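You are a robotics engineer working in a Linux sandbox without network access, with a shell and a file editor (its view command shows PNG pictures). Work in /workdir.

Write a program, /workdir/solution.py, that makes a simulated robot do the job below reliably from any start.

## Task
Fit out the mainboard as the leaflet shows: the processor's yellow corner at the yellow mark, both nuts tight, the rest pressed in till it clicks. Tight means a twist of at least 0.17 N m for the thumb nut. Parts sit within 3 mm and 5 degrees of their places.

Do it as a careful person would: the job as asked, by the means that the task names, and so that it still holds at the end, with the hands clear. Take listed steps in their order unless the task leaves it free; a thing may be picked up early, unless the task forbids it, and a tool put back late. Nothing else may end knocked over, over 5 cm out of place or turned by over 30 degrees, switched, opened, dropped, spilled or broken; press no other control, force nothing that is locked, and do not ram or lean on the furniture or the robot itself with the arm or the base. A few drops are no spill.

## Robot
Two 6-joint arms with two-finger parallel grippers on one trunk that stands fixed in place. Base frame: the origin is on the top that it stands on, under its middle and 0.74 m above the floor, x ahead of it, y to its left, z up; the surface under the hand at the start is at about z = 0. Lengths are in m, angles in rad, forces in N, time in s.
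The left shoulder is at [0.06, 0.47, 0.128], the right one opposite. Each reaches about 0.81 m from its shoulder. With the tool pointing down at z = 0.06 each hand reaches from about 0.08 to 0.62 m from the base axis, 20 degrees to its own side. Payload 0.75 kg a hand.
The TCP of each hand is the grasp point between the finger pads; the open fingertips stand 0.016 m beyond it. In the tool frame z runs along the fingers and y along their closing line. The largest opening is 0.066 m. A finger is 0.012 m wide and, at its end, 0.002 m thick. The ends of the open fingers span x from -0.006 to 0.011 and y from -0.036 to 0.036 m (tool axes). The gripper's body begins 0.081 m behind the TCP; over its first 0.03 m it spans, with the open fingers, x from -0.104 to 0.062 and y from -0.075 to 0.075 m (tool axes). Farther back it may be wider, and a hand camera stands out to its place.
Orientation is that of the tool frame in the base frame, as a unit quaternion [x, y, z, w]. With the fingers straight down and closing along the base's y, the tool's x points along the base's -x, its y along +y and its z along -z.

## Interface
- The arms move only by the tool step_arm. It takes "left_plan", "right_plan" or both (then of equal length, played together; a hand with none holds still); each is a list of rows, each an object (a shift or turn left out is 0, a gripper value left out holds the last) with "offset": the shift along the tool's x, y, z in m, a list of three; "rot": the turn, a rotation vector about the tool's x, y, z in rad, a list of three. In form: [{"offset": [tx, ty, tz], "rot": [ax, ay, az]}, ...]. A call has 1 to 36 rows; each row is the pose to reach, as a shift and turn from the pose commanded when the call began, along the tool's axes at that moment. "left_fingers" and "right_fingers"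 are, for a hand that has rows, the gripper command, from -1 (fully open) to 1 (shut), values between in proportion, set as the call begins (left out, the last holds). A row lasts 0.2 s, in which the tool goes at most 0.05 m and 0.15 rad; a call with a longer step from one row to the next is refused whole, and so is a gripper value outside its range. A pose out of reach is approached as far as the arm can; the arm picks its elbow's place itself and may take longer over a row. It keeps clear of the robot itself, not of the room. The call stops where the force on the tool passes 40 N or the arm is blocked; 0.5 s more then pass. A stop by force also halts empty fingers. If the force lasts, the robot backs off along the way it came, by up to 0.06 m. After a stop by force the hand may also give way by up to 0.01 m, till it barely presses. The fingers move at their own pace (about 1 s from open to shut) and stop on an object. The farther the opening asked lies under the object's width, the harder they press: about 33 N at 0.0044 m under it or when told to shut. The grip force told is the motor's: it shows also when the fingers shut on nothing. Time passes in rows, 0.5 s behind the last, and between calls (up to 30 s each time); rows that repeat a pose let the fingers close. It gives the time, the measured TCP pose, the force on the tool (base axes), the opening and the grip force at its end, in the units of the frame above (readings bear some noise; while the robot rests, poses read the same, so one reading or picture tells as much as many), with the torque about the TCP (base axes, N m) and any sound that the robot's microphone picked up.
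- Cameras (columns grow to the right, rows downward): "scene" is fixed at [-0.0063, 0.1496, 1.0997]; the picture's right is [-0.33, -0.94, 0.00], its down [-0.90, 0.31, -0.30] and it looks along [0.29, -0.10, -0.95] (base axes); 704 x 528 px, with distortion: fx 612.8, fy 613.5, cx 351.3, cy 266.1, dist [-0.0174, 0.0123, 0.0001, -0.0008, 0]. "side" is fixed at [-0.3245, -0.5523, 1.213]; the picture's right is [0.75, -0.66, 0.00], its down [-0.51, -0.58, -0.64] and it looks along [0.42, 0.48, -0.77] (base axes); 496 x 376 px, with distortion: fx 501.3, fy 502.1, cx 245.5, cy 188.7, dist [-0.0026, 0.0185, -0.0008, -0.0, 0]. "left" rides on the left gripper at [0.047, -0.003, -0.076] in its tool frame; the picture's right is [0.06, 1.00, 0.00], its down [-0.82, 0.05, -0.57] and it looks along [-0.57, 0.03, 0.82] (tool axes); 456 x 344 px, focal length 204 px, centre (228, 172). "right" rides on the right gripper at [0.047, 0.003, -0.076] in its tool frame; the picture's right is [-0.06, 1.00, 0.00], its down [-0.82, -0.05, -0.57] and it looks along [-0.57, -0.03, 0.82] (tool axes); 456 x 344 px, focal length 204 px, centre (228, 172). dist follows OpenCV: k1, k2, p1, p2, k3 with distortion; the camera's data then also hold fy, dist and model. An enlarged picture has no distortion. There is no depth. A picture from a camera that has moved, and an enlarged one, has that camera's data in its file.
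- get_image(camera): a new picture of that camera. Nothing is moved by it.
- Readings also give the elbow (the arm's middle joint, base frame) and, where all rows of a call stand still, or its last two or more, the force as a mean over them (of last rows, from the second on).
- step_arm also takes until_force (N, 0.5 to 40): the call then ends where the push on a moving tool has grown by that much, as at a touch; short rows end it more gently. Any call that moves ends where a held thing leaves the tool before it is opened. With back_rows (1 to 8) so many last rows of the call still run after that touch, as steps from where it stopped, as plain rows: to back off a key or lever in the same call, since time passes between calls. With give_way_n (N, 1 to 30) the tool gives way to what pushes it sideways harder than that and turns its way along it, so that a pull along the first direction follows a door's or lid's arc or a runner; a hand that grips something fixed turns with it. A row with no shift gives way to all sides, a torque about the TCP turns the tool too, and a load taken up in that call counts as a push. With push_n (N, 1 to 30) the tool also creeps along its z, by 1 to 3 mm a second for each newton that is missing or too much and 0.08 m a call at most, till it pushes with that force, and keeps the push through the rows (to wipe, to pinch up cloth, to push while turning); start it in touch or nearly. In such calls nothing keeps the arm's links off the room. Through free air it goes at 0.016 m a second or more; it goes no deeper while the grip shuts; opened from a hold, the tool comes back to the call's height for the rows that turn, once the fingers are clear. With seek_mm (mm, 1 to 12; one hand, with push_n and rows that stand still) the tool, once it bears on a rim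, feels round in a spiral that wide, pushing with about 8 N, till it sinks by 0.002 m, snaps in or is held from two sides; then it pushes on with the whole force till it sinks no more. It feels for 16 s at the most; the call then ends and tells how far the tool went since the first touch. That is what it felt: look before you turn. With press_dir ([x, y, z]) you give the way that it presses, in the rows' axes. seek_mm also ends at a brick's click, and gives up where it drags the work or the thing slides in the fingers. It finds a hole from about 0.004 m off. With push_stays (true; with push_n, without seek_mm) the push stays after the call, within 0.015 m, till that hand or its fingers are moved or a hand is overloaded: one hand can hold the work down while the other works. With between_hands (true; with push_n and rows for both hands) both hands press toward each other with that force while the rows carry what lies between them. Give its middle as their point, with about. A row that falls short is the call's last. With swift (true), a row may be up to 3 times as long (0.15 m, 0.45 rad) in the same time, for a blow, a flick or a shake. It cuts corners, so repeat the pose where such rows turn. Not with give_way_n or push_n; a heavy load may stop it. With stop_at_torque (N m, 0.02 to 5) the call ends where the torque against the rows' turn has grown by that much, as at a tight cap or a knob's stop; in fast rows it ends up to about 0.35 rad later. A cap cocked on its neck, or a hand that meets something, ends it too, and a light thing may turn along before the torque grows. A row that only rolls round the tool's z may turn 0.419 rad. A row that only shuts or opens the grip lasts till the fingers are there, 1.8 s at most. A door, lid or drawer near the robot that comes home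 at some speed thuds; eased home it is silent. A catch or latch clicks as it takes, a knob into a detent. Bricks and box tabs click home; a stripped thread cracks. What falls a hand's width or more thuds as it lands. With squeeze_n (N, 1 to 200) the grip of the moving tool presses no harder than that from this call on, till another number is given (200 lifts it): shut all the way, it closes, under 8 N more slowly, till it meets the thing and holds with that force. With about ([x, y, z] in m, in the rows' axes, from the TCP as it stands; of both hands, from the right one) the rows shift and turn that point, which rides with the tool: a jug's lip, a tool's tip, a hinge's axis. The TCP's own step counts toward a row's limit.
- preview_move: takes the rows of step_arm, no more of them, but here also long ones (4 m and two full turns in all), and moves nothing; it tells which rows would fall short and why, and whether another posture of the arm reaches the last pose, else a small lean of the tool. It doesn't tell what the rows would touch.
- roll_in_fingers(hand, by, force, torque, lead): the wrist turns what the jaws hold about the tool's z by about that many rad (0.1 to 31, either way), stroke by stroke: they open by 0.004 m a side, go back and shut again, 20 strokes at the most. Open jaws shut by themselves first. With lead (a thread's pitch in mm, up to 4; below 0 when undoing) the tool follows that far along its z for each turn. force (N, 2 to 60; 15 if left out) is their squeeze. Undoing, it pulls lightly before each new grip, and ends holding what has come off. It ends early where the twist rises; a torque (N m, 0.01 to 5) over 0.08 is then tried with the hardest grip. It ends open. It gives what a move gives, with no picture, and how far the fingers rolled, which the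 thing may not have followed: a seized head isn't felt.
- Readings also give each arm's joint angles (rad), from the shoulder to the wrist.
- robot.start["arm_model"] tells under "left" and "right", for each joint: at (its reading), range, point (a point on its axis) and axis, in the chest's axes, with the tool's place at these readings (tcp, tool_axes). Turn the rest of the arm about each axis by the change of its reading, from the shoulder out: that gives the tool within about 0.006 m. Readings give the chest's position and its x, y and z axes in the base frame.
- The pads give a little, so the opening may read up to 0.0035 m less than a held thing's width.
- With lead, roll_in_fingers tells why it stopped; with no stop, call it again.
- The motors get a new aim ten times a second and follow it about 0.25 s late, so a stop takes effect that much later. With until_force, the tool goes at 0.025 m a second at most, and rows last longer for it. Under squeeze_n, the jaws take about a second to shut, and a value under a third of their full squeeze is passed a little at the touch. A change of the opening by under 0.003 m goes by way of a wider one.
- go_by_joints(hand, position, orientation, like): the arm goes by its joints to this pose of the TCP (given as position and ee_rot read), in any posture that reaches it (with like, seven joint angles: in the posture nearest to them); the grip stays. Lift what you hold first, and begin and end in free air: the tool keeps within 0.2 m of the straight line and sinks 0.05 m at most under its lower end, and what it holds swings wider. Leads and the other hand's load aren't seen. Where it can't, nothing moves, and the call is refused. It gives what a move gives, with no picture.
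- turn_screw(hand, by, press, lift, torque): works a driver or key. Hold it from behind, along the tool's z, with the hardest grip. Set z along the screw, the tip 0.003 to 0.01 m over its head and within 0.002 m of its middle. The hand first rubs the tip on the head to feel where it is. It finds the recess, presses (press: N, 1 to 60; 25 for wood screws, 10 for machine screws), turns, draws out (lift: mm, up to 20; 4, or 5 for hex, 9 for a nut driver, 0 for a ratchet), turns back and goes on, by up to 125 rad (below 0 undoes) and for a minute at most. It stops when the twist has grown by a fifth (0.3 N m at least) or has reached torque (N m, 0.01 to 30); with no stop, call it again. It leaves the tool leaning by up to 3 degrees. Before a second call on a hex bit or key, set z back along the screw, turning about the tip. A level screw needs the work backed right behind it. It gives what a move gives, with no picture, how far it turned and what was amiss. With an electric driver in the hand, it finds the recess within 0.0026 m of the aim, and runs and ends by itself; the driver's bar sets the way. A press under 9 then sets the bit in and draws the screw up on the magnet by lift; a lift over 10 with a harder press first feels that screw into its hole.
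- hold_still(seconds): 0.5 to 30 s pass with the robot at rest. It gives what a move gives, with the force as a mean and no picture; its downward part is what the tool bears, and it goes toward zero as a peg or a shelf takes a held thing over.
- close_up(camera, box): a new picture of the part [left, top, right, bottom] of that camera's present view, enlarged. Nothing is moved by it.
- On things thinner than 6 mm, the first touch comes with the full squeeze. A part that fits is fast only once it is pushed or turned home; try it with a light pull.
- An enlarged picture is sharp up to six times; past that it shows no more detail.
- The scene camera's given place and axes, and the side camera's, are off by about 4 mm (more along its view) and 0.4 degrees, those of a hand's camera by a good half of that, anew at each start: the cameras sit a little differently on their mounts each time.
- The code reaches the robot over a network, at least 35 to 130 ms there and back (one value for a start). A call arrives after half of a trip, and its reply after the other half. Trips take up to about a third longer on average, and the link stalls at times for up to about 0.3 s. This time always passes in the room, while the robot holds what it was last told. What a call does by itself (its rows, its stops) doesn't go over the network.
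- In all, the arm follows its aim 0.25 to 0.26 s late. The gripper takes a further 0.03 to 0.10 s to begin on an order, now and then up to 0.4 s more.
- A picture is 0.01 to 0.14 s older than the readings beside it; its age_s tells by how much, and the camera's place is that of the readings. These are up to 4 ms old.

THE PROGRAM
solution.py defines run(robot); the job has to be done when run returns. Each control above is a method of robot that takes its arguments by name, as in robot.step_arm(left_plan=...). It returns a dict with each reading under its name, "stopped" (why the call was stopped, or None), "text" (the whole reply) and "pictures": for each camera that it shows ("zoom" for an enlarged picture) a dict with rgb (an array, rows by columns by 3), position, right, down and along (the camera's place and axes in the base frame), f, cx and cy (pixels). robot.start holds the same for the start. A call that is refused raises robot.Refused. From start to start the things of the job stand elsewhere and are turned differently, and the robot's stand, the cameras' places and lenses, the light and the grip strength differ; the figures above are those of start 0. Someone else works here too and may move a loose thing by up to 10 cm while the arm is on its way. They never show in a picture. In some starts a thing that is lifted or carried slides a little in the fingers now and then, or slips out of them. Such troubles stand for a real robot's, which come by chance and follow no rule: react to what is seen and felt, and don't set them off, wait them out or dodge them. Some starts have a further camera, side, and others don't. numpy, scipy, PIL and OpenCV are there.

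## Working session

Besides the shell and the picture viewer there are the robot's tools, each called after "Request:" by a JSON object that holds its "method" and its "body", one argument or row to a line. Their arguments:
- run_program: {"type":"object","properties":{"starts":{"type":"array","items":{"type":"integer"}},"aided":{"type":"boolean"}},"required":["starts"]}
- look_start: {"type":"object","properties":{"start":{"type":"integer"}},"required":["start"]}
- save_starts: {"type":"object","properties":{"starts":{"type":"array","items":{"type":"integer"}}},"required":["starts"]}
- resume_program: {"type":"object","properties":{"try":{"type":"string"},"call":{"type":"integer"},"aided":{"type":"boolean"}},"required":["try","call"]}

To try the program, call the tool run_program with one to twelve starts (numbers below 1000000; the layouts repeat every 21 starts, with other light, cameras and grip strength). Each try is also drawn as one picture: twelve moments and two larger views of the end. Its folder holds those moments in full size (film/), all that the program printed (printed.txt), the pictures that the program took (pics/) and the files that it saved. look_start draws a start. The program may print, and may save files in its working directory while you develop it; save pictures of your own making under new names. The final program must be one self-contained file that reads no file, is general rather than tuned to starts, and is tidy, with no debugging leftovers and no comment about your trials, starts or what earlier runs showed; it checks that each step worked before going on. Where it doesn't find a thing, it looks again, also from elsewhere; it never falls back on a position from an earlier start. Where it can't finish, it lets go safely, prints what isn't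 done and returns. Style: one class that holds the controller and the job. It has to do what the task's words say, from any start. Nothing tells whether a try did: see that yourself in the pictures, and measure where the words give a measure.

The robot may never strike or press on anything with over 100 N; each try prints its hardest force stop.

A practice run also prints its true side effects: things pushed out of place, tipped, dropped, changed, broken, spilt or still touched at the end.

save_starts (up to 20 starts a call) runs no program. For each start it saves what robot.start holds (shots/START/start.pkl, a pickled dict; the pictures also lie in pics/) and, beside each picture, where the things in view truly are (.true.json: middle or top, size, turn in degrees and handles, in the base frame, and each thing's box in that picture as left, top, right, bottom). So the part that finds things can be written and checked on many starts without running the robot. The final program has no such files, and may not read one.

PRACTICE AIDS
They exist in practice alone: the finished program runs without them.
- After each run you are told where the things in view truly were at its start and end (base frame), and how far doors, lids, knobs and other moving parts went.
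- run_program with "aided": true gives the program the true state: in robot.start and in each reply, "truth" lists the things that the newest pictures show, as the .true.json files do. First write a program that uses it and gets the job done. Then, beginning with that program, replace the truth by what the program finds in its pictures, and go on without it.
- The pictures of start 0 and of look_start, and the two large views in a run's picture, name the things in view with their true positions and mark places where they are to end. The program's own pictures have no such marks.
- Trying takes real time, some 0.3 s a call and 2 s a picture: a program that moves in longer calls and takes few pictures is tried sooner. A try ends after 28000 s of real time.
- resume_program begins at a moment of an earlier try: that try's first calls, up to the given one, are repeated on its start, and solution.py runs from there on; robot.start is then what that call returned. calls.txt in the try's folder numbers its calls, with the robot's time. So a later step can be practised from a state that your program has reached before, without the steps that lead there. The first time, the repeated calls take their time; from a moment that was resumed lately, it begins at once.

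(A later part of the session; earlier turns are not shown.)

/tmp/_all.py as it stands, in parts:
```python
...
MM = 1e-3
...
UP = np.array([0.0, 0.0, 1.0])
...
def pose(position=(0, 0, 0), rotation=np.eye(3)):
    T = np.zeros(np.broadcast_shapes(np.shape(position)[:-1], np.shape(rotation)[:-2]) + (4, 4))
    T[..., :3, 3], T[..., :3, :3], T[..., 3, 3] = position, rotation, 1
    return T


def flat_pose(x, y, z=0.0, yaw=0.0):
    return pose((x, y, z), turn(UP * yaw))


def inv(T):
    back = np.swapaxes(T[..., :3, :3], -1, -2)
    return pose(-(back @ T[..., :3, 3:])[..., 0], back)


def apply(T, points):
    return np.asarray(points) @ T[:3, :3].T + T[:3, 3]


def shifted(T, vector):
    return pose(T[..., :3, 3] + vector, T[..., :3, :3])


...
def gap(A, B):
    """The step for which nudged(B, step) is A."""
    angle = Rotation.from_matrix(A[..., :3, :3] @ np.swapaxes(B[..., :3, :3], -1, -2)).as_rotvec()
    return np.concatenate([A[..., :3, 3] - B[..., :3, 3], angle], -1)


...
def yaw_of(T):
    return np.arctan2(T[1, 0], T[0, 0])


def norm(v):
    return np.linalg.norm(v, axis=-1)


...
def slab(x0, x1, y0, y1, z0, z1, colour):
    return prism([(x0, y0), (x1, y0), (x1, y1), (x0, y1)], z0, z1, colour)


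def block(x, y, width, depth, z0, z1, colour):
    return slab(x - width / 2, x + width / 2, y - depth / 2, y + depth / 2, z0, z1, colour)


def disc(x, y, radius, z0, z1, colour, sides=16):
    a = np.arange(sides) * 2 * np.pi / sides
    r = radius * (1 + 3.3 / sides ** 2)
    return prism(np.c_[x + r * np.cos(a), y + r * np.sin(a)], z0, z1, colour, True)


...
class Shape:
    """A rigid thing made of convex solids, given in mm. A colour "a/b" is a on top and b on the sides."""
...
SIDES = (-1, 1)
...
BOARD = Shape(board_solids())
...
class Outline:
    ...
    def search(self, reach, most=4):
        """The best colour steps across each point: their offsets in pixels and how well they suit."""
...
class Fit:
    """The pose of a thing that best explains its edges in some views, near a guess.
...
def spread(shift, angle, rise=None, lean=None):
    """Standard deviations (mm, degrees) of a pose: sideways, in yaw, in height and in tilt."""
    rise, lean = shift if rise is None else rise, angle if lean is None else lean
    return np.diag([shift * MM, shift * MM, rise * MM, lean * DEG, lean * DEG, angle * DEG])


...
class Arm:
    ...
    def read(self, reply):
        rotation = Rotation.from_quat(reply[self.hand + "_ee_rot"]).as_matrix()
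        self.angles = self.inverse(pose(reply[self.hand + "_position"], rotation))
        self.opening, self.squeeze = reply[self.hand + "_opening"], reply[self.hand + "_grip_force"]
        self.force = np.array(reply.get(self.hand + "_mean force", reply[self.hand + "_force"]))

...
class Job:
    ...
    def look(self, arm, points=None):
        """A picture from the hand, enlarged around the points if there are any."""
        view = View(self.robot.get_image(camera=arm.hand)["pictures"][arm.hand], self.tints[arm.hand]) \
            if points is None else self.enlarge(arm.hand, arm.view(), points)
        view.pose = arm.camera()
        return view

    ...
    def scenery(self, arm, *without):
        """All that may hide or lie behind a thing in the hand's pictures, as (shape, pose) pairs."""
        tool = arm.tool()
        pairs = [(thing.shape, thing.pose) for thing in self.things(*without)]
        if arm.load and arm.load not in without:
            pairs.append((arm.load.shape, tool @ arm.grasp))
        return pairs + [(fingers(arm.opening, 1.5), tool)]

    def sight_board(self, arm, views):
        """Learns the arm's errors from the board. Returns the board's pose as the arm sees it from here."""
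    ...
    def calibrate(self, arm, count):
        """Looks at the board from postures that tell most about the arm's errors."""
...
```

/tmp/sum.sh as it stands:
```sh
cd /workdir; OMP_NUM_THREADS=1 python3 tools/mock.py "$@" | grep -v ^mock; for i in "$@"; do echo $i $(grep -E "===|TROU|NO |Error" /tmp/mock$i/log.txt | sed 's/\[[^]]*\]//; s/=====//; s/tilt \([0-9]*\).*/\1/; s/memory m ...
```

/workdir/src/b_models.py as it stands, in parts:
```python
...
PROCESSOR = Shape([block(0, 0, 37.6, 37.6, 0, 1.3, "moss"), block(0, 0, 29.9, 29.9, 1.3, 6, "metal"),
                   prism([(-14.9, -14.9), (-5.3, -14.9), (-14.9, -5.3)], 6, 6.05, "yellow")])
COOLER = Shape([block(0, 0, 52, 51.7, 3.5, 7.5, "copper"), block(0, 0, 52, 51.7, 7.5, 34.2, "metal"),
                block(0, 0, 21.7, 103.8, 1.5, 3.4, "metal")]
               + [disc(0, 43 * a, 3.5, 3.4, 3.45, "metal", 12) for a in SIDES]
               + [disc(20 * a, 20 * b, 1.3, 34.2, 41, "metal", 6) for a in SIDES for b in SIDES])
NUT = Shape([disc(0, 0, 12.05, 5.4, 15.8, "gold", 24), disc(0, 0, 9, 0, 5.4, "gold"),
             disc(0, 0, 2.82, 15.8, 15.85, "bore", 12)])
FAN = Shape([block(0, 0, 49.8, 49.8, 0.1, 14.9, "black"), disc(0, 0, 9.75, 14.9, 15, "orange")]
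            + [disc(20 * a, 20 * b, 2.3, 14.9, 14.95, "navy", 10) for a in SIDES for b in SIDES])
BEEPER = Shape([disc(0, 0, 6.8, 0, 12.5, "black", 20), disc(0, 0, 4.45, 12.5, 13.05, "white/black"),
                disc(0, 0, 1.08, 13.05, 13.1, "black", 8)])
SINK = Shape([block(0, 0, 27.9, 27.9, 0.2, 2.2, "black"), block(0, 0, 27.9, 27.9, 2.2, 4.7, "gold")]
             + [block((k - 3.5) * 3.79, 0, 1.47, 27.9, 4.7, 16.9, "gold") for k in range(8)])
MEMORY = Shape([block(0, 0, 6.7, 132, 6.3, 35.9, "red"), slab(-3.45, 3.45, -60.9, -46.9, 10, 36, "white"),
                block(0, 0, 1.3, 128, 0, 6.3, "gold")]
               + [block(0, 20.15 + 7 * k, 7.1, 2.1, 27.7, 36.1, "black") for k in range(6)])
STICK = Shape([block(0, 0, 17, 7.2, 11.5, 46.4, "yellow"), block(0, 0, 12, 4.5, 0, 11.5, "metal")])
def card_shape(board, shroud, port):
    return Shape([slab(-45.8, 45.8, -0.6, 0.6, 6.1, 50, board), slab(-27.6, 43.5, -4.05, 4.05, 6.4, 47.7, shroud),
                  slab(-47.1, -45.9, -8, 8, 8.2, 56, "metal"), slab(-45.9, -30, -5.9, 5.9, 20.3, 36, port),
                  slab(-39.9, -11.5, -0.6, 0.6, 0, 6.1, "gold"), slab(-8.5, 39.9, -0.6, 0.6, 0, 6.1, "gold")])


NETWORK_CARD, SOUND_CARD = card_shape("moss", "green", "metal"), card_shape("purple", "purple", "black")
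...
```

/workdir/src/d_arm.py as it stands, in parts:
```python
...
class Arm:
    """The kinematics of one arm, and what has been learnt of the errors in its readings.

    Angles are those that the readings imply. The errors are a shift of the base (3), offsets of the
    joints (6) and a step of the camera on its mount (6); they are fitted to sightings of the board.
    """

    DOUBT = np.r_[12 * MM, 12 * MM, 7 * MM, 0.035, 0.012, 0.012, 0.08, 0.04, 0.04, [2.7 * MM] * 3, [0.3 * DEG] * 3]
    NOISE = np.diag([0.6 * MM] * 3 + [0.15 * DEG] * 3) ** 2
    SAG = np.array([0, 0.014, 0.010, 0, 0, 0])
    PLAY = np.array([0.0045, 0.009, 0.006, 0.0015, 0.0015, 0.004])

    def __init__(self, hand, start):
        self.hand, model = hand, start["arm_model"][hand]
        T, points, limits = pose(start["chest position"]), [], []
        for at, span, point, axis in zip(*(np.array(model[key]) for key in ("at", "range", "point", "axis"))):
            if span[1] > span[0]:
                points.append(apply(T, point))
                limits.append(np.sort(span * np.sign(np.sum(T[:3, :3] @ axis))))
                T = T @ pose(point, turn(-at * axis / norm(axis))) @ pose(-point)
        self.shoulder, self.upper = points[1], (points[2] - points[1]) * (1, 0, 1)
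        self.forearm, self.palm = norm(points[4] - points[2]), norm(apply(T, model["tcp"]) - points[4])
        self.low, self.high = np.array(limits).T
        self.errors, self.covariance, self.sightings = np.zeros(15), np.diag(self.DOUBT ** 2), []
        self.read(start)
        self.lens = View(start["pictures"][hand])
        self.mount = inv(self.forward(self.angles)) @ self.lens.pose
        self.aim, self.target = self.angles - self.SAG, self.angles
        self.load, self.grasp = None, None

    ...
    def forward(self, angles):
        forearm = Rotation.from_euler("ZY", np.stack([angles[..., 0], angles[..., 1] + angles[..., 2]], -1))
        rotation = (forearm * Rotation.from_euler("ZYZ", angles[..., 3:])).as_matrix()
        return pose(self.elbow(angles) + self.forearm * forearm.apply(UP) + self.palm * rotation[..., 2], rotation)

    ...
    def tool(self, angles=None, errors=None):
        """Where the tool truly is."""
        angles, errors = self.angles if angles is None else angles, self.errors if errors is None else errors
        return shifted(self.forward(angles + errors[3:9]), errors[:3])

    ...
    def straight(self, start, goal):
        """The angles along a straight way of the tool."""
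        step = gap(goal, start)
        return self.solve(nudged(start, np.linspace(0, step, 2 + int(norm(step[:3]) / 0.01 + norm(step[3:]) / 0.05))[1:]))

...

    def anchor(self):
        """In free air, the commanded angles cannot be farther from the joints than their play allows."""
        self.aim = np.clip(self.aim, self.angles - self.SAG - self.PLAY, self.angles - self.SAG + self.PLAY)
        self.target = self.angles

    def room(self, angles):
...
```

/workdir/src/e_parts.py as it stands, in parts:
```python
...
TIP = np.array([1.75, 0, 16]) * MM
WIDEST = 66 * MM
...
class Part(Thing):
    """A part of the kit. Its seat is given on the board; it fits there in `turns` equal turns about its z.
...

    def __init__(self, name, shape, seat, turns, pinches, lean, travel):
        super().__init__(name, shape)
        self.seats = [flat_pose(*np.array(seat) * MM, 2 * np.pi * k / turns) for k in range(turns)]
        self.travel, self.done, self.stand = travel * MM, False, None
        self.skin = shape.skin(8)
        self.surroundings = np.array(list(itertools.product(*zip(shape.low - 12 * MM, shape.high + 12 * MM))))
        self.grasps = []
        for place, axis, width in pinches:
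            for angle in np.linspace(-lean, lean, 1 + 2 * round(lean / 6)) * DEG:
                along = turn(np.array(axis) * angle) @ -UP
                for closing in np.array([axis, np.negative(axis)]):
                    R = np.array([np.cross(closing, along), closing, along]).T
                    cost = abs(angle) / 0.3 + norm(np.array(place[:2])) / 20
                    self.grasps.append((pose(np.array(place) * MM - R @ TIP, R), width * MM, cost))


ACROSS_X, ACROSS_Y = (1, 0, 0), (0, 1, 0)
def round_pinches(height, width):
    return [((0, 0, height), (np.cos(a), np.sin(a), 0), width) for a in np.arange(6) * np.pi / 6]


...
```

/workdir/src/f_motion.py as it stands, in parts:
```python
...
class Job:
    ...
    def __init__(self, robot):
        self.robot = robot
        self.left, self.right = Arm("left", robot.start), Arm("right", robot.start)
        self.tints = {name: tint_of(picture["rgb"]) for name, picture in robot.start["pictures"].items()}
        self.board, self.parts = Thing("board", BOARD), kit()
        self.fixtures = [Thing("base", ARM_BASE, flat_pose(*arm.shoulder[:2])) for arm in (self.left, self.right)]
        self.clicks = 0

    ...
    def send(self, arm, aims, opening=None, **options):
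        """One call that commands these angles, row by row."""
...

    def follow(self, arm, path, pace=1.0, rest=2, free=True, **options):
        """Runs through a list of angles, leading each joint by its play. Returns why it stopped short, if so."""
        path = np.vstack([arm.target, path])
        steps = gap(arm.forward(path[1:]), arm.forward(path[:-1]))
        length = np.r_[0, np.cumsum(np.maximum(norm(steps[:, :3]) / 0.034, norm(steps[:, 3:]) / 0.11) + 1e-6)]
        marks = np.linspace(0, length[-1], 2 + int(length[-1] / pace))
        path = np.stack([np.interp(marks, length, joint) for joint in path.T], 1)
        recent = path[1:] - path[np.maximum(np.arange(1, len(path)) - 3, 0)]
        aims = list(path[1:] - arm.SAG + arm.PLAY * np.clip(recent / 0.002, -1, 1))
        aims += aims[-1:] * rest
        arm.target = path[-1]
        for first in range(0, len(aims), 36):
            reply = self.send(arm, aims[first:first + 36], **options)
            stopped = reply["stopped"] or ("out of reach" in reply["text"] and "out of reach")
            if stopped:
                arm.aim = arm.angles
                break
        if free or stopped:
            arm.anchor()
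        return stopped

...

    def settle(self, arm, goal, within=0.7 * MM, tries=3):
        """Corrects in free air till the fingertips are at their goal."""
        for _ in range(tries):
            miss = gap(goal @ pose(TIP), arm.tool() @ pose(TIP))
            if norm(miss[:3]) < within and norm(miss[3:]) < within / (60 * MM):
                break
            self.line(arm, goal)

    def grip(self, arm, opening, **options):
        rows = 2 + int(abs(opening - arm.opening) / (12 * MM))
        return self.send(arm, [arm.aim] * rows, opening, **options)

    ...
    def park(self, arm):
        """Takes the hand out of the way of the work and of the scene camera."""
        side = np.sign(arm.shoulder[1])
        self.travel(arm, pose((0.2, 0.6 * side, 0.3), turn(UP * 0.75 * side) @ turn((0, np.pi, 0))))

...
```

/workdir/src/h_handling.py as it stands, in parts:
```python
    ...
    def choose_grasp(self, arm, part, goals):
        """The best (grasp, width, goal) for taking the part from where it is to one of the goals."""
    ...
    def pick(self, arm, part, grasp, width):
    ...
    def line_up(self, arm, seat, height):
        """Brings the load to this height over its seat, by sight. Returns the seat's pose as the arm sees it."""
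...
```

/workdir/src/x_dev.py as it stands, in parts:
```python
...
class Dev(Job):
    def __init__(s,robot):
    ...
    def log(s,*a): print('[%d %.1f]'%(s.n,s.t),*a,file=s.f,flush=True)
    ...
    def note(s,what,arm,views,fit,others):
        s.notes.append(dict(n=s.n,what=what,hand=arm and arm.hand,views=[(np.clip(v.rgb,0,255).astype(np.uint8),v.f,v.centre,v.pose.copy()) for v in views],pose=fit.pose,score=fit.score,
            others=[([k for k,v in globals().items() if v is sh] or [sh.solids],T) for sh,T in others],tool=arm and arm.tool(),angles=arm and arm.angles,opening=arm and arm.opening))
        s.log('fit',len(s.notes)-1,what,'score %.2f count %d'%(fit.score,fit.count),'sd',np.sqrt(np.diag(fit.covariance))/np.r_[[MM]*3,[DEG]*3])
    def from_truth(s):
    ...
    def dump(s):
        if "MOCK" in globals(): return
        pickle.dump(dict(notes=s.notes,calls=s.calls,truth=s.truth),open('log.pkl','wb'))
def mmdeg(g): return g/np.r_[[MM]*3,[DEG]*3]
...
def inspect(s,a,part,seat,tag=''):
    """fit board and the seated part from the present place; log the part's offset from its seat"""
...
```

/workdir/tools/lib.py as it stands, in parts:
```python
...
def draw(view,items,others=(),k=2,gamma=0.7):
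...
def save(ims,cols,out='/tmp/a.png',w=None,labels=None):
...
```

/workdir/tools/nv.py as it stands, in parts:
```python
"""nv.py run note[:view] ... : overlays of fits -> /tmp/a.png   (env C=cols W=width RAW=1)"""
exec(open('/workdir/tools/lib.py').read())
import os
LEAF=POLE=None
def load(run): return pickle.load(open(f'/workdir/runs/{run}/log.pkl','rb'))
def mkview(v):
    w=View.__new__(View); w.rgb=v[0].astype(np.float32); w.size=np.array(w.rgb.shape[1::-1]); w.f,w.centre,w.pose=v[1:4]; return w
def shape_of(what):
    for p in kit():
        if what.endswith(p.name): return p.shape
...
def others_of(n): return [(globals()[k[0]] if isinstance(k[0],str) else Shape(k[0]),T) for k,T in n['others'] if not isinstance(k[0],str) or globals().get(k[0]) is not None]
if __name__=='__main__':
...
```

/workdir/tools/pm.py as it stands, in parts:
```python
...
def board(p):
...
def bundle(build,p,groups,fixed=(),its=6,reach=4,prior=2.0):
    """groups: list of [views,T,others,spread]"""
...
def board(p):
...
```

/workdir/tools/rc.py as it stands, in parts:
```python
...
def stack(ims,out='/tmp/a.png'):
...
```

View /tmp/a.png

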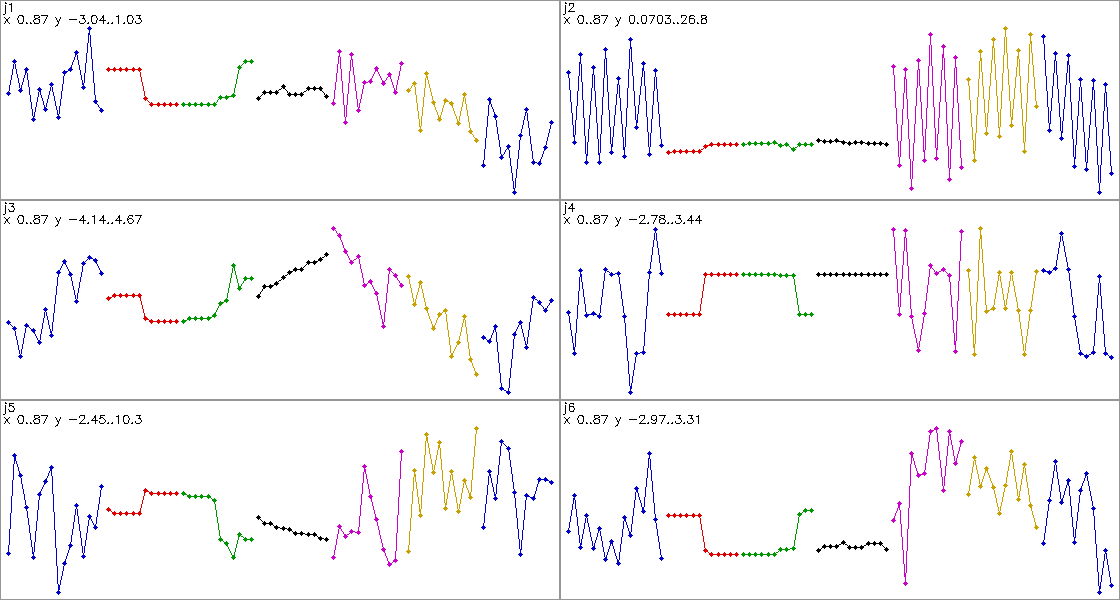

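```bash
cd /workdir && cat > /tmp/t.py <<'EOF'
exec(open('/workdir/tools/nv.py').read().split("if __name__")[0])
import re
C=load('019_start4')['calls']
g=lambda t,k: np.array(eval(re.search(k+r': \[([^\]]*)\]',t).group(1)))
for c in C[4:20:2]+C[20:32:3]+C[56:68:2]: print(c[0],g(c[-1],'left_position')*1e3,(g(c[-1],'left_ee_rot')*1e3),(g(c[-1],'left_joint angles')*1e3)[[0,1,3,4,5,6]],(c[4]*1e3).round(1))
EOF
OMP_NUM_THREADS=1 python3 /tmp/t.py | cut -c1-200
```

```text
5 [299.4 152.4  77.3] [148. 989.   9. -11.] [ 923.  250. 1759.    5. 1162.  625.] [-923.6  248.5 1759.4   -2.8 1161.9 -625.4]
7 [299.2 153.2  76.7] [148. 989.  12. -13.] [ 923.  251. 1759.    2. 1168.  625.] [-923.5  251.4 1757.6   -1.1 1168.  -626. ]
9 [299.3 152.1  77.1] [148. 989.   9. -11.] [ 923.  250. 1759.    3. 1161.  625.] [-924.3  249.3 1759.    -2.8 1161.6 -626. ]
11 [298.6 153.7  75.7] [148. 989.  13. -14.] [ 923.  253. 1759.    2. 1168.  625.] [-924.   252.2 1760.1   -1.1 1167.5 -626.4]
13 [299.3 152.6  77. ] [148. 989.   9. -10.] [ 923.  248. 1763.    3. 1159.  625.] [-924.2  247.4 1762.1   -1.3 1158.9 -626.6]
15 [298.4 153.2  74.5] [147. 989.  11. -15.] [ 923.  253. 1763.    5. 1162.  625.] [-923.   253.9 1762.    -5.8 1162.5 -625.5]
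17 [298.6 153.1  75.9] [148. 989.  10. -13.] [ 923.  251. 1763.    5. 1162.  625.] [-923.5  250.  1762.6   -4.3 1161.6 -624.6]
19 [298.9 153.9  76.3] [149. 989.  12. -12.] [ 923.  250. 1763.    0. 1166.  625.] [-923.8  248.9 1762.8    0.4 1163.9 -624.9]
21 [299.3 152.9  82.2] [148. 989.   6.  -8.] [ 923.  236. 1761.    3. 1164.  623.] [-923.   235.4 1760.7   -2.8 1165.3 -624.8]
24 [299.3 152.9  82.1] [148. 989.   6.  -8.] [ 923.  236. 1761.    3. 1164.  625.] [-923.   235.5 1760.9   -2.8 1165.  -624.8]
27 [299.3 152.9  82.1] [148. 989.   7.  -8.] [ 923.  236. 1761.    3. 1164.  625.] [-923.7  236.4 1759.7   -1.3 1166.8 -626.1]
30 [299.3 152.8  82. ] [148. 989.   7.  -8.] [ 923.  236. 1761.    3. 1164.  625.] [-923.9  236.7 1759.5   -1.3 1166.6 -626.3]
57 [298.8 154.   75.6] [149. 989.  12. -12.] [ 923.  251. 1763.    2. 1162.  625.] [-923.8  249.4 1764.5    0.4 1161.6 -625. ]
59 [298.7 153.8  76.1] [148. 989.  12. -12.] [ 923.  250. 1763.    2. 1164.  625.] [-924.3  249.  1763.2    0.4 1163.3 -627.4]
61 [298.1 153.4  75.6] [149. 989.  11. -14.] [ 923.  251. 1763.    5. 1164.  621.] [-924.   250.5 1763.    -4.2 1163.5 -623.2]
63 [298.6 154.2  74.3] [150. 988.  14. -15.] [ 923.  255. 1761.    2. 1166.  621.] [-923.3  254.7 1761.6   -1.  1166.3 -621.6]
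65 [299.6 152.8  75.7] [149. 989.  11. -12.] [ 923.  253. 1761.    2. 1161.  621.] [-923.4  252.7 1759.2   -1.1 1162.2 -623.8]
67 [298.7 152.9  75.7] [149. 989.  10. -13.] [ 923.  251. 1761.    5. 1162.  621.] [-923.6  250.9 1761.9   -4.2 1161.3 -622.8]
```

```bash
cd /workdir; sed -n 1,117p tools/pm.py | grep -v "^P\[\|^    s+=\|^    s=" | cut -c1-200 | tail -75; grep -E "fit .*(cooler|fan)" runs/017_start{4,9,12}/log.txt | awk '{print $1,$4,$5,$6,$7,$8}' | sed 's/runs.017_//; s/.log.txt:[^ ]*//' | tr '\n' ';'
```

```text
    for it in range(its):
        sh=build(p); D=np.array([(build({**p,k:p[k]+.01}).corners-sh.corners)/.01 for k in keys])
        H=np.eye(len(keys))/prior**2; b=np.zeros(len(keys)); sc=[]
        for g in groups:
            views,T,others,sp=g; f=Fit(views,sh,T,sp,others,tries=0); g[1]=T=f.pose; sc.append(f.score)
            Js=[];rs=[];ws=[]
            for v in views:
                o=Outline(v,sh,T,others,3.0)
                if not len(o.points): continue
                blur=max(0.7,reach/2*0.7**it); off,mer=o.search(reach,3); sl=o.slopes()
                pull=mer*np.exp(-.5*(off/blur)**2); pull/=0.08+pull.sum(1,keepdims=True)
                dP=D[:,o.ends[:,0]]*(1-o.share)[:,None]+D[:,o.ends[:,1]]*o.share[:,None]
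                Js.append(np.c_[np.einsum('knc,nc->nk',dP,sl@T[:3,:3]),np.c_[sl,np.cross(o.points-T[:3,3],sl)]@sp])
                w=pull.sum(1); rs.append((pull*off).sum(1)/(w+1e-9)); ws.append(w*o.weight*0.3)
            if not Js: continue
            J=np.vstack(Js);r=np.concatenate(rs);w=np.concatenate(ws); A=(J.T*w)@J; c=(J.T*w)@r; n=len(keys)
            Bi=np.linalg.inv(A[n:,n:]+np.eye(sp.shape[1])); H+=A[:n,:n]-A[:n,n:]@Bi@A[n:,:n]; b+=c[:n]-A[:n,n:]@Bi@c[n:]
        d=np.linalg.solve(H,b)
        for k,x in zip(keys,d): p[k]=p[k]+x
    sd=np.sqrt(np.diag(np.linalg.inv(H)))
    print('scores',np.array(sc)); print(', '.join('%s=%.2f%s'%(k,p[k],'?' if s>.15 else '') for k,s in zip(keys,sd)))
    return p
def true_flat(t,z=0): return flat_pose(t['centre'][0],t['centre'][1],z,t['yaw']*DEG)
def hand_groups(st):
    S=pickle.load(open(f'/workdir/runs/007_start{st}/shots.pkl','rb')); out=[]
    for s in S:
        if 'full' in s[2]:
            if not out: tint=tint_of(s[3]['rgb'])
            out.append(dict(truth=s[1],r=s[4],views=[]))
        out[-1]['views'].append(View(s[3],tint))
    for g in out: g['others']=[(fingers(g['r']['left_opening']),tool(g['r']))]
    return out
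def about(sp,centre,T):
    """spread with turns about centre instead of T's origin"""
    M=np.eye(6); d=T[:3,3]-centre; M[:3,3:]=-np.array([[0,-d[2],d[1]],[d[2],0,-d[0]],[-d[1],d[0],0]]); return M@sp
def board(p):
    g=type('g',(),p); z=g.bz; s=[block(0,0,200,200,0,g.pz,'white/metal'),block(0,0,180,180,z-g.bt,z,'blue')]
    w=(g.so-g.si)/2; m=(g.so+g.si)/4
    for a in(-1,1):
        s+=[block(g.ux+a*m,g.uy,w,g.so,g.sf,g.sh,'black/navy')]
        s+=[block(g.ux+b*(g.so+g.sg)/4,g.uy+a*m,(g.so-g.sg)/2,w,g.sf,g.sh,'black/navy') for b in(-1,1)]
        s+=[disc(g.ux,g.uy+a*g.ss,g.lr,z,g.lh,'metal/mirror'),disc(g.ux,g.uy+a*g.ss,g.tr,g.lh,g.th,'metal')]
    for x in(g.r1,g.r2): s+=[block(x,g.ry,g.rw,g.rl,z,g.rh,'black/navy')]
    for y in(g.k1,g.k2): s+=[block(g.kx,y,g.kl,g.kw,z,g.kh,'black/navy')]
    return Shape(s)
def colours(shape,groups,step=3):
    acc={}
    for views,T,others,_ in groups:
        for v in views:
            px=np.stack(np.meshgrid(np.arange(2,v.size[0]-2,step),np.arange(2,v.size[1]-2,step)),-1).reshape(-1,2)+.5
            far,c,n,k=cast([(shape,T),*others],v.pose[:3,3],v.rays(px)); rgb=v.rgb[px[:,1].astype(int),px[:,0].astype(int)]
            white=np.percentile(rgb[k<0].mean(1),70) if (k<0).sum()>200 else None
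            if not white: continue
            for i in np.unique(c[k==0]):
                m=(c==i)&(k==0)
                if m.sum()>8: acc.setdefault(i,[]).append(np.median(rgb[m],0)*200/white)
    for i,a in acc.items():
        a=np.array(a); ch,b=tone(a); print('%-7s'%list(COLOURS)[i],np.median(a,0).round(),'n',len(a),'stray %.2f'%b.std(),'misfit',np.percentile(chroma_misfit(ch,i),[50,90]))
_cache={}
def part_views(name):
    """[(kind,start,truth,views,others,readings)]"""
    if not _cache:
        fix=pickle.load(open('/workdir/tools/fix.pkl','rb')); out=_cache['all']=[]
        for st in(2,4,9,11,12):
            S=pickle.load(open(f'/workdir/runs/005_start{st}/shots.pkl','rb')); start=pickle.load(open(f'/workdir/shots/{st}/start.pkl','rb'))
            for cam,t,i,pic in S:
                if t['name'].startswith('mainboard t'): continue
                v=View(pic,tint_of(start['pictures'][cam]['rgb'])); v.pose=fix[cam,st]@v.pose; out.append((cam,st,t,[v],[],None))
        for st in(12,3):
            for i,g in enumerate(hand_groups(st)):
                F,Wt=fix['hand',st,i]
                for v in g['views']: v.pose=F@v.pose
                out.append(('hand',st,g['truth'],g['views'][1:],[(g['others'][0][0],Wt)],g['r']))
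    return [x for x in _cache['all'] if x[2]['name']==name]
def plain(v,g=.7): return (255*(np.clip(v.rgb,0,255)/255.)**g).astype(np.uint8)
start4 16 cooler score 0.43 count;start4 17 cooler score 0.43 count;start4 18 held cooler score 0.64;start4 20 held cooler score 0.65;start4 22 held cooler score 0.61;start4 25 seated cooler score 0.63;start4 36 fan score 0.58 count;start4 37 fan score 0.62 count;start4 38 held fan score 0.63;start4 40 held fan score 0.59;start4 43 seated fan score 0.44;start9 8 cooler score 0.68 count;start9 9 cooler score 0.50 count;start9 10 held cooler score 0.42;start9 12 held cooler score 0.37;start9 14 held cooler score 0.33;start9 17 seated cooler score 0.48;start9 28 fan score 0.58 count;start9 29 fan score 0.62 count;start9 30 held fan score 0.61;start9 32 held fan score 0.54;start9 34 held fan score 0.53;start9 37 seated fan score 0.58;start12 16 cooler score 0.45 count;start12 17 cooler score 0.49 count;start12 18 held cooler score 0.38;start12 20 held cooler score 0.47;start12 22 held cooler score 0.47;start12 25 seated cooler score 0.58;start12 36 fan score 0.63 count;start12 37 fan score 0.65 count;start12 38 held fan score 0.56;start12 40 held fan score 0.52;start12 42 held fan score 0.48;start12 45 seated fan score 0.54;
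```

```bash
cd /workdir && C=3 W=456 python3 tools/nv.py 017_start4 16 25 20 017_start9 8 17 12 017_start12 16 25 20
```

```text
(no output)
```

View /tmp/a.png

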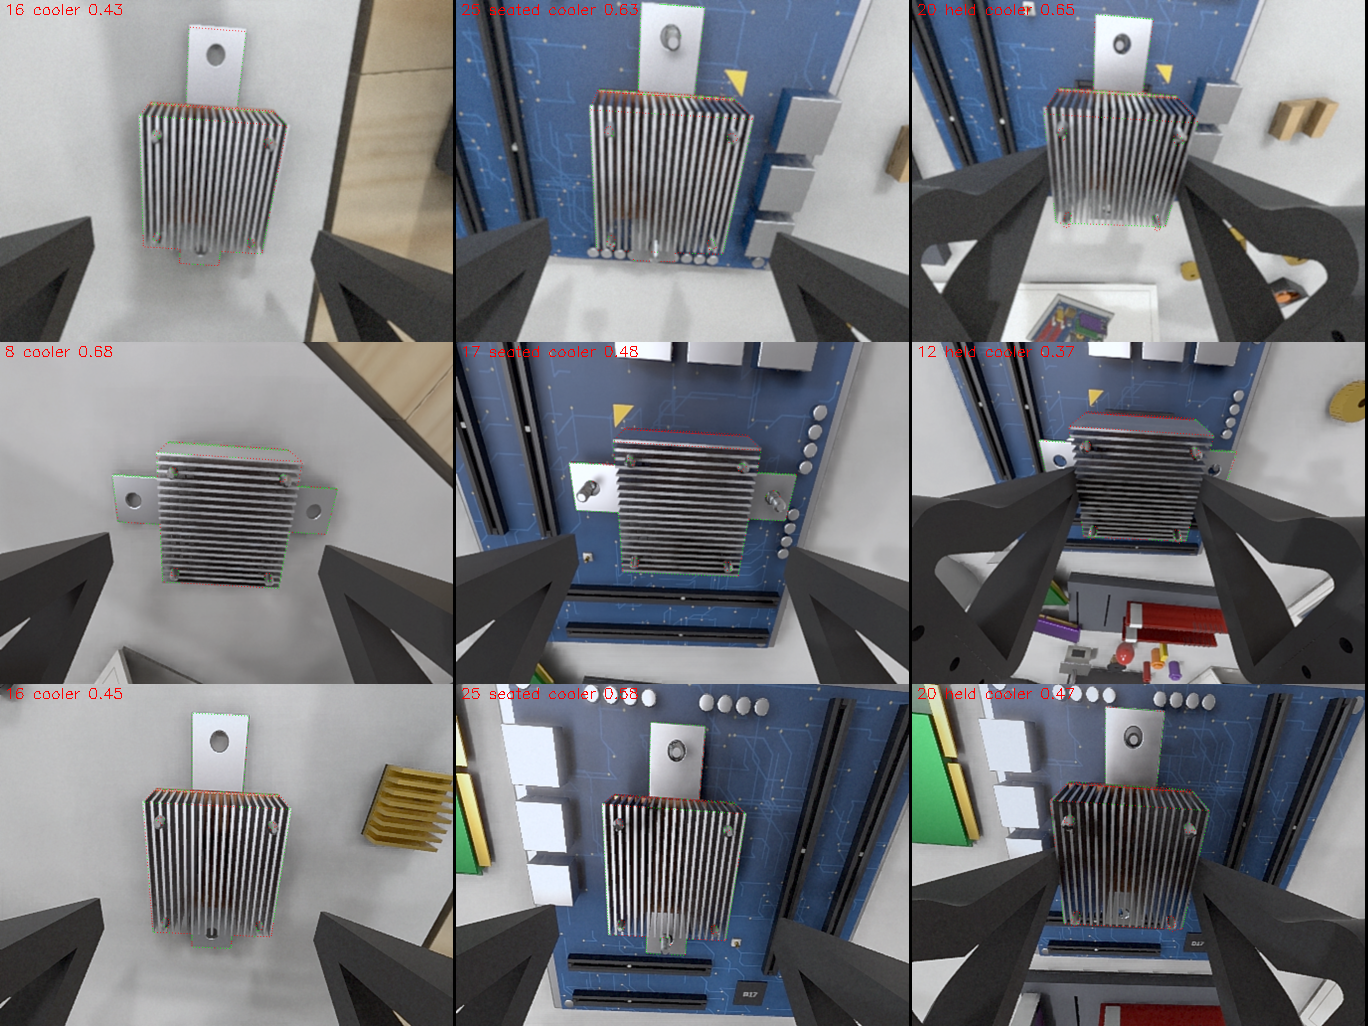

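```bash
cd /workdir && sed -n 1,12p tools/pm.py | cut -c1-160 && cat > /tmp/t.py <<'EOF'
import sys; sys.path.insert(0,'/workdir/tools')
from pm import *
exec(open('/workdir/tools/nv.py').read().split("if __name__")[0].split("lib.py').read())")[1])
p=dict(w=52,d=52,z0=1,z1=6,z2=36.5,ew=22,el=104,e0=3,e1=5.5,hy=43,hr=3.5,pp=20,pr=1.3,ph=42.5)
def cooler(p):
    g=type('g',(),p); s=[block(0,0,g.w,g.d,g.z0,g.z1,'copper'),block(0,0,g.w,g.d,g.z1,g.z2,'metal'),block(0,0,g.ew,g.el,g.e0,g.e1,'metal')]
    s+=[disc(0,a*g.hy,g.hr,g.e1,g.e1+.05,'metal',12) for a in SIDES]
    s+=[disc(a*g.pp,b*g.pp,g.pr,g.z2,g.ph,'metal',8) for a in SIDES for b in SIDES]
    return Shape(s)
groups=[]
for run in('017_start4','017_start9','017_start12'):
    N=load(run)['notes']
    for i,n in enumerate(N):
        o=others_of(n)
        if n['what']=='cooler': T=n['pose'].copy(); T[2,3]=0; groups.append([[mkview(v) for v in n['views']],T,o,spread(1,1,1,.3)])
        if n['what']=='seated cooler':
            B=[T for sh,T in o if sh is BOARD][0]; L=inv(B)@n['pose']; print(L[:3,3]*1e3); L=flat_pose(L[0,3],L[1,3],.029,yaw_of(L)); groups.append([[mkview(v) for v in n['views']],B@L,o,spread(1,1,.2,.3)])
        if n['what'] in('first nut','held beeper'): pass
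import inspect; print(inspect.signature(bundle))
p=bundle(cooler,p,groups,list(p))
save([draw(g[0][-1],[(cooler(p),g[1])],g[2]) for g in groups[::2]+groups[5:6]],3,w=456)
EOF
OMP_NUM_THREADS=1 python3 /tmp/t.py 2>&1 | tail -8 | cut -c1-250
```

```text
# parametric models for measuring
from lib import *
P={}
P['board']=dict(pz=8,bz=16,bt=1.6,sc=84.3,sr=3.2,sz=18,px=-82,py=32.5,pp=27.5,pw=20,pd=21,ph=34,cy=82,cx=-23,cp=7.6,cq=11.8,cr=3,ch=24,
 ux=-23,uy=22,so=44,si=39,sf=19,sh=22,sg=18,gw=35,tx=-55,ty=-10.5,tl=9,ss=43,lr=5.5,lh=28,tr=2.5,
 r1=44.5,r2=74.5,ry=18.6,rl=136,rw=8.6,rh=22,ri=3,k1=-48,k2=-76.4,kx=-36.8,kl=88,kw=8.6,kh=22,hx=37,hy=-69,hw=20,hh=18,
 bx=72.3,by=-68,bw=17,bd=9.5,bh=25,bi=2,ex=20.5,ey=-30,ew=5,eh=18.5,er=1,ep=24,rk=8,kk=-7,kz=20)
def board(p):
    g=type('g',(),p); z=g.bz; s=[block(0,0,200,200,0,g.pz,'metal'),block(0,0,180,180,z-g.bt,z,'blue')]
    s+=[disc(a*g.sc,b*g.sc,g.sr,z,g.sz,'metal') for a in(-1,1) for b in(-1,1)]
    s+=[block(g.px,g.py+k*g.pp,g.pw,g.pd,z,g.ph,'metal') for k in(-1,0,1)]
    s+=[disc(g.cx+a*(g.cq+k*g.cp),g.cy,g.cr,z,g.ch,'metal') for a in(-1,1) for k in range(4)]
(build, p, groups, fixed=(), its=6, reach=4, prior=2.0)
Traceback (most recent call last):
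  File "/tmp/t.py", line 20, in <module>
    p=bundle(cooler,p,groups,list(p))
  File "/workdir/tools/pm.py", line 47, in bundle
    dP=D[:,o.ends[:,0]]*(1-o.share)[:,None]+D[:,o.ends[:,1]]*o.share[:,None]
       ~^^^^^^^^^^^^^^^
IndexError: too many indices for array: array is 1-dimensional, but 2 were indexed
```

```bash
cd /workdir && sed -i 's/p=bundle(cooler,p,groups,list(p))/p=bundle(cooler,p,groups,("w","d","hy","pp"),its=8)/' /tmp/t.py && OMP_NUM_THREADS=1 python3 /tmp/t.py 2>&1 | tail -8 | cut -c1-250
```

```text
[-21.57  22.53  34.3 ]
[-21.    22.68  30.82]
[-21.42  21.54  32.79]
(build, p, groups, fixed=(), its=6, reach=4, prior=2.0)
scores [0.52 0.53 0.38 0.46 0.49 0.33 0.56 0.57 0.4 ]
z0=5.16?, z1=11.68?, z2=36.51?, ew=21.40?, el=104.79?, e0=5.39?, e1=5.47?, hr=3.25, pr=1.42, ph=43.18?
```

```bash
cd /workdir && python3 - <<'EOF'
import re
def sub(path,old,new,count=1):
    s=open(path).read(); assert old in s,(path,old); open(path,'w').write(s.replace(old,new,count))
sub('src/b_models.py','''COOLER = Shape([block(0, 0, 52, 51.7, 3.5, 7.5, "copper"), block(0, 0, 52, 51.7, 7.5, 34.2, "metal"),
                block(0, 0, 21.7, 103.8, 1.5, 3.4, "metal")]
               + [disc(0, 43 * a, 3.5, 3.4, 3.45, "metal", 12) for a in SIDES]
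               + [disc(20 * a, 20 * b, 1.3, 34.2, 41, "metal", 6) for a in SIDES for b in SIDES])''',
'''COOLER = Shape([block(0, 0, 52, 51.7, 4.5, 9.5, "copper"), block(0, 0, 52, 51.7, 9.5, 36.5, "metal"),
                block(0, 0, 21.6, 104, 2.8, 5, "metal")]
               + [disc(0, 43 * a, 3.3, 5, 5.05, "metal", 12) for a in SIDES]
               + [disc(20 * a, 20 * b, 1.4, 36.5, 42.7, "metal", 6) for a in SIDES for b in SIDES])''')
sub('src/b_models.py','slab(-39.9, -11.5, -0.6, 0.6, 0, 6.1, "gold"), slab(-8.5, 39.9,','slab(-39.9, -8.3, -0.6, 0.6, 0, 6.1, "gold"), slab(-5.3, 39.9,')
# arm
sub('src/d_arm.py','''    SAG = np.array([0, 0.014, 0.010, 0, 0, 0])
    PLAY = np.array([0.0045, 0.009, 0.006, 0.0015, 0.0015, 0.004])
''','''    PLAY = np.array([0.005, 0.0095, 0.0055, 0.001, 0.001, 0.004])
    STIFFNESS = np.array([43, 250, 230, 50, 85, 10])
''')
sub('src/d_arm.py','''        self.aim, self.target = self.angles - self.SAG, self.angles
''','''        self.sag = np.array([0, 0.014, 0.010, 0, 0, 0])
        self.aim = self.angles - self.sag
''')
sub('src/d_arm.py','''    def anchor(self):
        """In free air, the commanded angles cannot be farther from the joints than their play allows."""
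        self.aim = np.clip(self.aim, self.angles - self.SAG - self.PLAY, self.angles - self.SAG + self.PLAY)
        self.target = self.angles
''','''    def aims(self, path, wrench):
        """The commands for a list of angles: each joint is led by its play and by what it yields to a growing wrench."""
        recent = path[1:] - path[np.maximum(np.arange(1, len(path)) - 3, 0)]
        here = self.forward(path[-1])
        slopes = gap(self.forward(path[-1] + 1e-6 * np.eye(6)), here) / 1e-6
        return path[1:] - self.sag + self.PLAY * np.clip(recent / 0.002, -1, 1) + slopes @ wrench / self.STIFFNESS
''')
sub('src/f_motion.py',open('src/f_motion.py').read().split('    def follow(')[1].split('    def settle(')[0],'''self, arm, path, pace=1.0, rest=1, wrench=None, **options):
        """Runs through a list of angles, in free air or pushing with a wrench. Returns why it stopped short, if so."""
        path = np.vstack([arm.angles, path])
        steps = gap(arm.forward(path[1:]), arm.forward(path[:-1]))
        length = np.r_[0, np.cumsum(np.maximum(norm(steps[:, :3]) / 0.034, norm(steps[:, 3:]) / 0.11) + 1e-6)]
        marks = np.linspace(0, length[-1], 2 + int(length[-1] / pace))
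        path = np.stack([np.interp(marks, length, joint) for joint in path.T], 1)
        aims = list(arm.aims(path, np.zeros(6) if wrench is None else wrench))
        aims = list(np.linspace(arm.aim, aims[0], 2 + int(abs(aims[0] - arm.aim).max() / 0.08))[1:-1]) + aims
        aims += aims[-1:] * (rest + (length[-1] > 1))
        for first in range(0, len(aims), 36):
            reply = self.send(arm, aims[first:first + 36], **options)
            stopped = reply["stopped"] or ("out of reach" in reply["text"] and "out of reach")
            if stopped:
                arm.aim = arm.angles
                return stopped
        if wrench is None:
            arm.sag = arm.sag + (arm.angles - path[-1]) * np.clip(length[-1] / 3, 0.4, 0.9)
        return None

    def line(self, arm, goal, pace=1.0, **options):
        return self.follow(arm, arm.straight(arm.tool(), goal), pace, **options)

    def push(self, arm, goal, point, force):
        """Goes toward the goal with an added force (N) downward at a point."""
        force = -force * UP
        return self.line(arm, goal, 0.12, wrench=np.r_[force, np.cross(point - arm.tool()[:3, 3], force)])

    def ease(self, arm):
        """Stops pushing."""
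        self.follow(arm, [arm.angles], wrench=np.zeros(6))

''')
s=open('src/e_parts.py').read()
s=s.replace('def __init__(self, name, shape, seat, turns, pinches, lean, travel):','def __init__(self, name, shape, seat, turns, pinches, lean, rim, probe, force):')
s=s.replace('self.travel, self.done, self.stand = travel * MM, False, None','self.rim, self.probe, self.force = rim * MM, probe, force\n        self.done, self.stand = False, None')
s=s[:s.index('    return [\n        Part("processor"')]+'''    both = (ACROSS_X, ACROSS_Y)
    nut = [((0, 0, 8), ACROSS_X, 24)]
    return [
        Part("processor", PROCESSOR, (-22, 22, 23), 1, [((0, 0, 2.3), axis, 30) for axis in both], 6, 2.7, 0, 0),
        Part("cooler", COOLER, (-22, 22, 29), 2, [((0, 0, 22), axis, 52) for axis in both], 24, 19.5, 0, 0),
        Part("first nut", NUT, (-22, 65, 34), 2, nut, 0, 17.5, 0, 0),
        Part("second nut", NUT, (-22, -21, 34), 2, nut, 0, 17.5, 0, 0),
        Part("beeper", BEEPER, (21, -30, 22.5), 12, round_pinches(4, 13.6), 18, 4.7, 5, 15),
        Part("fan", FAN, (-22, 22, 65.5), 4, [((0, 0, 4), axis, 49.8) for axis in both], 18, 6, 5, 20),
        Part("first memory module", MEMORY, (45, 18, 20.7), 1, memory, 42, 6.2, 15, 30),
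        Part("second memory module", MEMORY, (75, 18, 20.7), 1, memory, 42, 6.2, 15, 30),
        Part("network card", NETWORK_CARD, (-36, -48, 20.7), 1, card, 42, 6.2, 15, 30),
        Part("sound card", SOUND_CARD, (-36, -76, 20.7), 1, card, 42, 6.2, 15, 30),
        Part("heat sink", SINK, (37, -69, 20.2), 2, [((0, 0, 8), axis, 27.9) for axis in both], 24, 1.6, 10, 15),
        Part("boot stick", STICK, (73, -68, 22.5), 2, [((0, 0, 32), ACROSS_Y, 7.2), ((0, 0, 32), ACROSS_X, 17)], 42,
             10.5, 10, 25),
    ]
'''
open('src/e_parts.py','w').write(s)
EOF
cat >> src/h_handling.py <<'EOF'

    def sink(self, arm, part, seat):
        """Presses the load down, harder where it resists. Returns whether it got past the rim of its seat."""
        clicks, force = self.clicks, 0
        start = arm.tool() @ arm.grasp
        top = height = start[2, 3] - seat[2, 3]
        for _ in range(16):
            step = np.clip(height / 3, 1.5 * MM, 4 * MM)
            goal = pose(np.r_[start[:2, 3], seat[2, 3] + height - step], start[:3, :3])
            stopped = self.push(arm, goal @ inv(arm.grasp), goal[:3, 3], force)
            before, height = height, (arm.tool() @ arm.grasp)[2, 3] - seat[2, 3]
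            self.log('  sink', force, where(self, arm, seat), arm.force)
            entered = height < max(part.rim - 2.5 * MM, part.rim / 2) or (force > 0 and height < top - 0.9 * MM)
            if self.clicks > clicks or stopped or height < -3 * MM:
                break
            if before - height < step / 2:
                if force >= (part.force if entered else part.probe):
                    break
                force += 5
        return entered or self.clicks > clicks

    def insert(self, arm, seat, count, wander):
        """Sets the load down on its seat again and again, till it goes in. Returns whether it did."""
        part, lead = arm.load, np.zeros(3)
        for k in range(count):
            wanted = shifted(seat, np.r_[self.random.randn(2) * wander, 0])
            at = [shifted(wanted, lead + UP * (part.rim + z * MM)) @ inv(arm.grasp) for z in (4, -2.5)]
            clicks = self.clicks
            self.line(arm, shifted(arm.tool(), UP * max(0, at[0][2, 3] - arm.tool()[2, 3])), 0.4)
            self.line(arm, at[0], 0.4)
            self.line(arm, at[1], 0.12, wrench=np.zeros(6))
            miss = (arm.tool() @ arm.grasp - wanted)[:3, 3]
            self.log('touch', (wanted - seat)[:2, 3] / MM, where(self, arm, seat), arm.force)
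            if self.clicks > clicks or (norm(miss[:2]) < 1.1 * MM or miss[2] < part.rim - 2 * MM) and self.sink(arm, part, seat):
                return True
            lead[:2] -= 0.5 * miss[:2]
        return False

    def let_go(self, arm, opening):
        self.ease(arm)
        self.grip(arm, opening)
        arm.load.pose, arm.load = arm.tool() @ arm.grasp, None
        self.line(arm, shifted(arm.tool(), UP * 0.045), 0.6)

    def press_home(self, arm, part, seat):
        """Presses on the part's top with the fingertips. Returns whether it clicked."""
        clicks, T = self.clicks, arm.tool()
        top = apply(seat, (0, 0, part.shape.solids[0][1][0, 2] * MM))
        T = pose(top - T[:3, :3] @ TIP, T[:3, :3])
        self.line(arm, shifted(T, UP * 0.012), opening=2.5 * MM)
        self.grip(arm, 2.5 * MM)
        self.settle(arm, shifted(T, UP * 0.01))
        self.line(arm, T, 0.15, wrench=np.zeros(6))
        for force in (8, 16, 22, 27, 31, 35):
            stopped = self.push(arm, shifted(arm.tool(), -UP * MM), top, force)
            self.log('  press', force, mmdeg(gap(arm.tool(), T)), arm.force)
            if self.clicks > clicks or stopped:
                break
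        self.ease(arm)
        self.line(arm, shifted(arm.tool(), UP * 0.04), 0.6)
        return self.clicks > clicks
EOF
sed -i 's/        self.clicks = 0$/        self.clicks, self.random = 0, np.random.RandomState(0)/' src/f_motion.py
cat >> src/x_dev.py <<'EOF'
def where(s,a,seat): return mmdeg(gap(inv(seat)@a.tool()@a.grasp,np.eye(4)))
def inspect(s,a,part,seat,tag=''):
    """fit board and the seated part from the present place; log the part's offset from its seat"""
    T=s.board.pose@seat; part.pose=T
    v=[s.look(a),s.look(a,apply(T,part.surroundings))]; B=s.sight_board(a,v)
    if B is None: return
    o=[(sh,B@inv(s.board.pose)@P) for sh,P in s.scenery(a,part)[:-1]]+s.scenery(a,part)[-1:]
    f=Fit(v[1:],part.shape,B@seat,spread(2,2,3,2),o,1500); s.note('seated '+part.name,a,v,f,o)
    tr=[t for n,t in s.truth.get(part.true_name,[]) if n==s.n and norm(np.array(t['centre'][:2])-T[:2,3])<.015]
    s.log('SEATED',tag,part.name,mmdeg(gap(inv(B@seat)@f.pose,np.eye(4))),tr and (tr[0]['centre'],tr[0]['yaw'],tr[0]['tilt'])); return f.pose
def save_state(s,name):
    pickle.dump({k:v for k,v in s.__dict__.items() if k in('left','right','board','parts','fixtures','tints','clicks','random')},open(name+'.pkl','wb')); s.log('SAVED',name)
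EOF
cat > /tmp/x3.py <<'EOF'
def experiment(s):
    s.from_truth(); a=s.left
    s.park(s.right); s.calibrate(a,6); s.log('errors',a.errors*1e3)
    for p in s.parts:
        if 'nut' in p.name or p.pose is None or abs(p.pose[2,2])<.9: continue
        try:
            c=s.choose_grasp(a,p,[s.board.pose@x for x in p.seats])
            if c is None: s.log('NO GRASP',p.name); continue
            G,w,goal=c; seat=inv(s.board.pose)@goal; s.log('=====',p.name,'tilt',np.degrees(np.arccos(-G[2,2])))
            s.pick(a,p,G,w); n=s.clicks
            for wander in(0,.0006,.001):
                S=s.line_up(a,seat,p.rim+.005)
                if s.insert(a,S,4,wander): break
                s.line(a,shifted(a.tool(),UP*.02))
            else: s.log('FAILED')
            if p.name=='first memory module' and s.clicks>n:
                s.ease(a); b=a.aim.copy(); s.stiff=[]
                for j in range(6):
                    for d in(1,-1,0):
                        s.send(a,[b+np.eye(6)[j]*d*[.03,.012,.012,.03,.02,.06][j]]*2); s.log('STIFF',j,d,(a.aim-a.angles)*1e3,gap(a.forward(a.angles+1e-6*np.eye(6)),a.forward(a.angles))/1e-6@np.r_[s.last['left_force'],s.last['left_torque']])
            s.let_go(a,min(w+.005,WIDEST))
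            if p.force and s.clicks==n: s.press_home(a,p,S)
            s.grip(a,WIDEST); inspect(s,a,p,seat)
        except Trouble as e:
            s.log('TROUBLE',e); 
            if a.load: return
EOF
sed -i 's/a\.SAG/np.array([0,.014,.01,0,0,0])/g' tools/mock.py
python3 tools/build.py src/x_dev.py /tmp/x3.py; bash /tmp/sum.sh 4 12
```

```text
1100 lines
CRASH
4 processor 0 cooler 0 beeper 0 fan 0 first ram 12 second ram 0 network card 0 heat sink 6 boot stick 17
12 processor 0 cooler 0 beeper 0 fan 0 first ram 23 second ram 6 sound card 0 heat sink 0 boot stick 23
```

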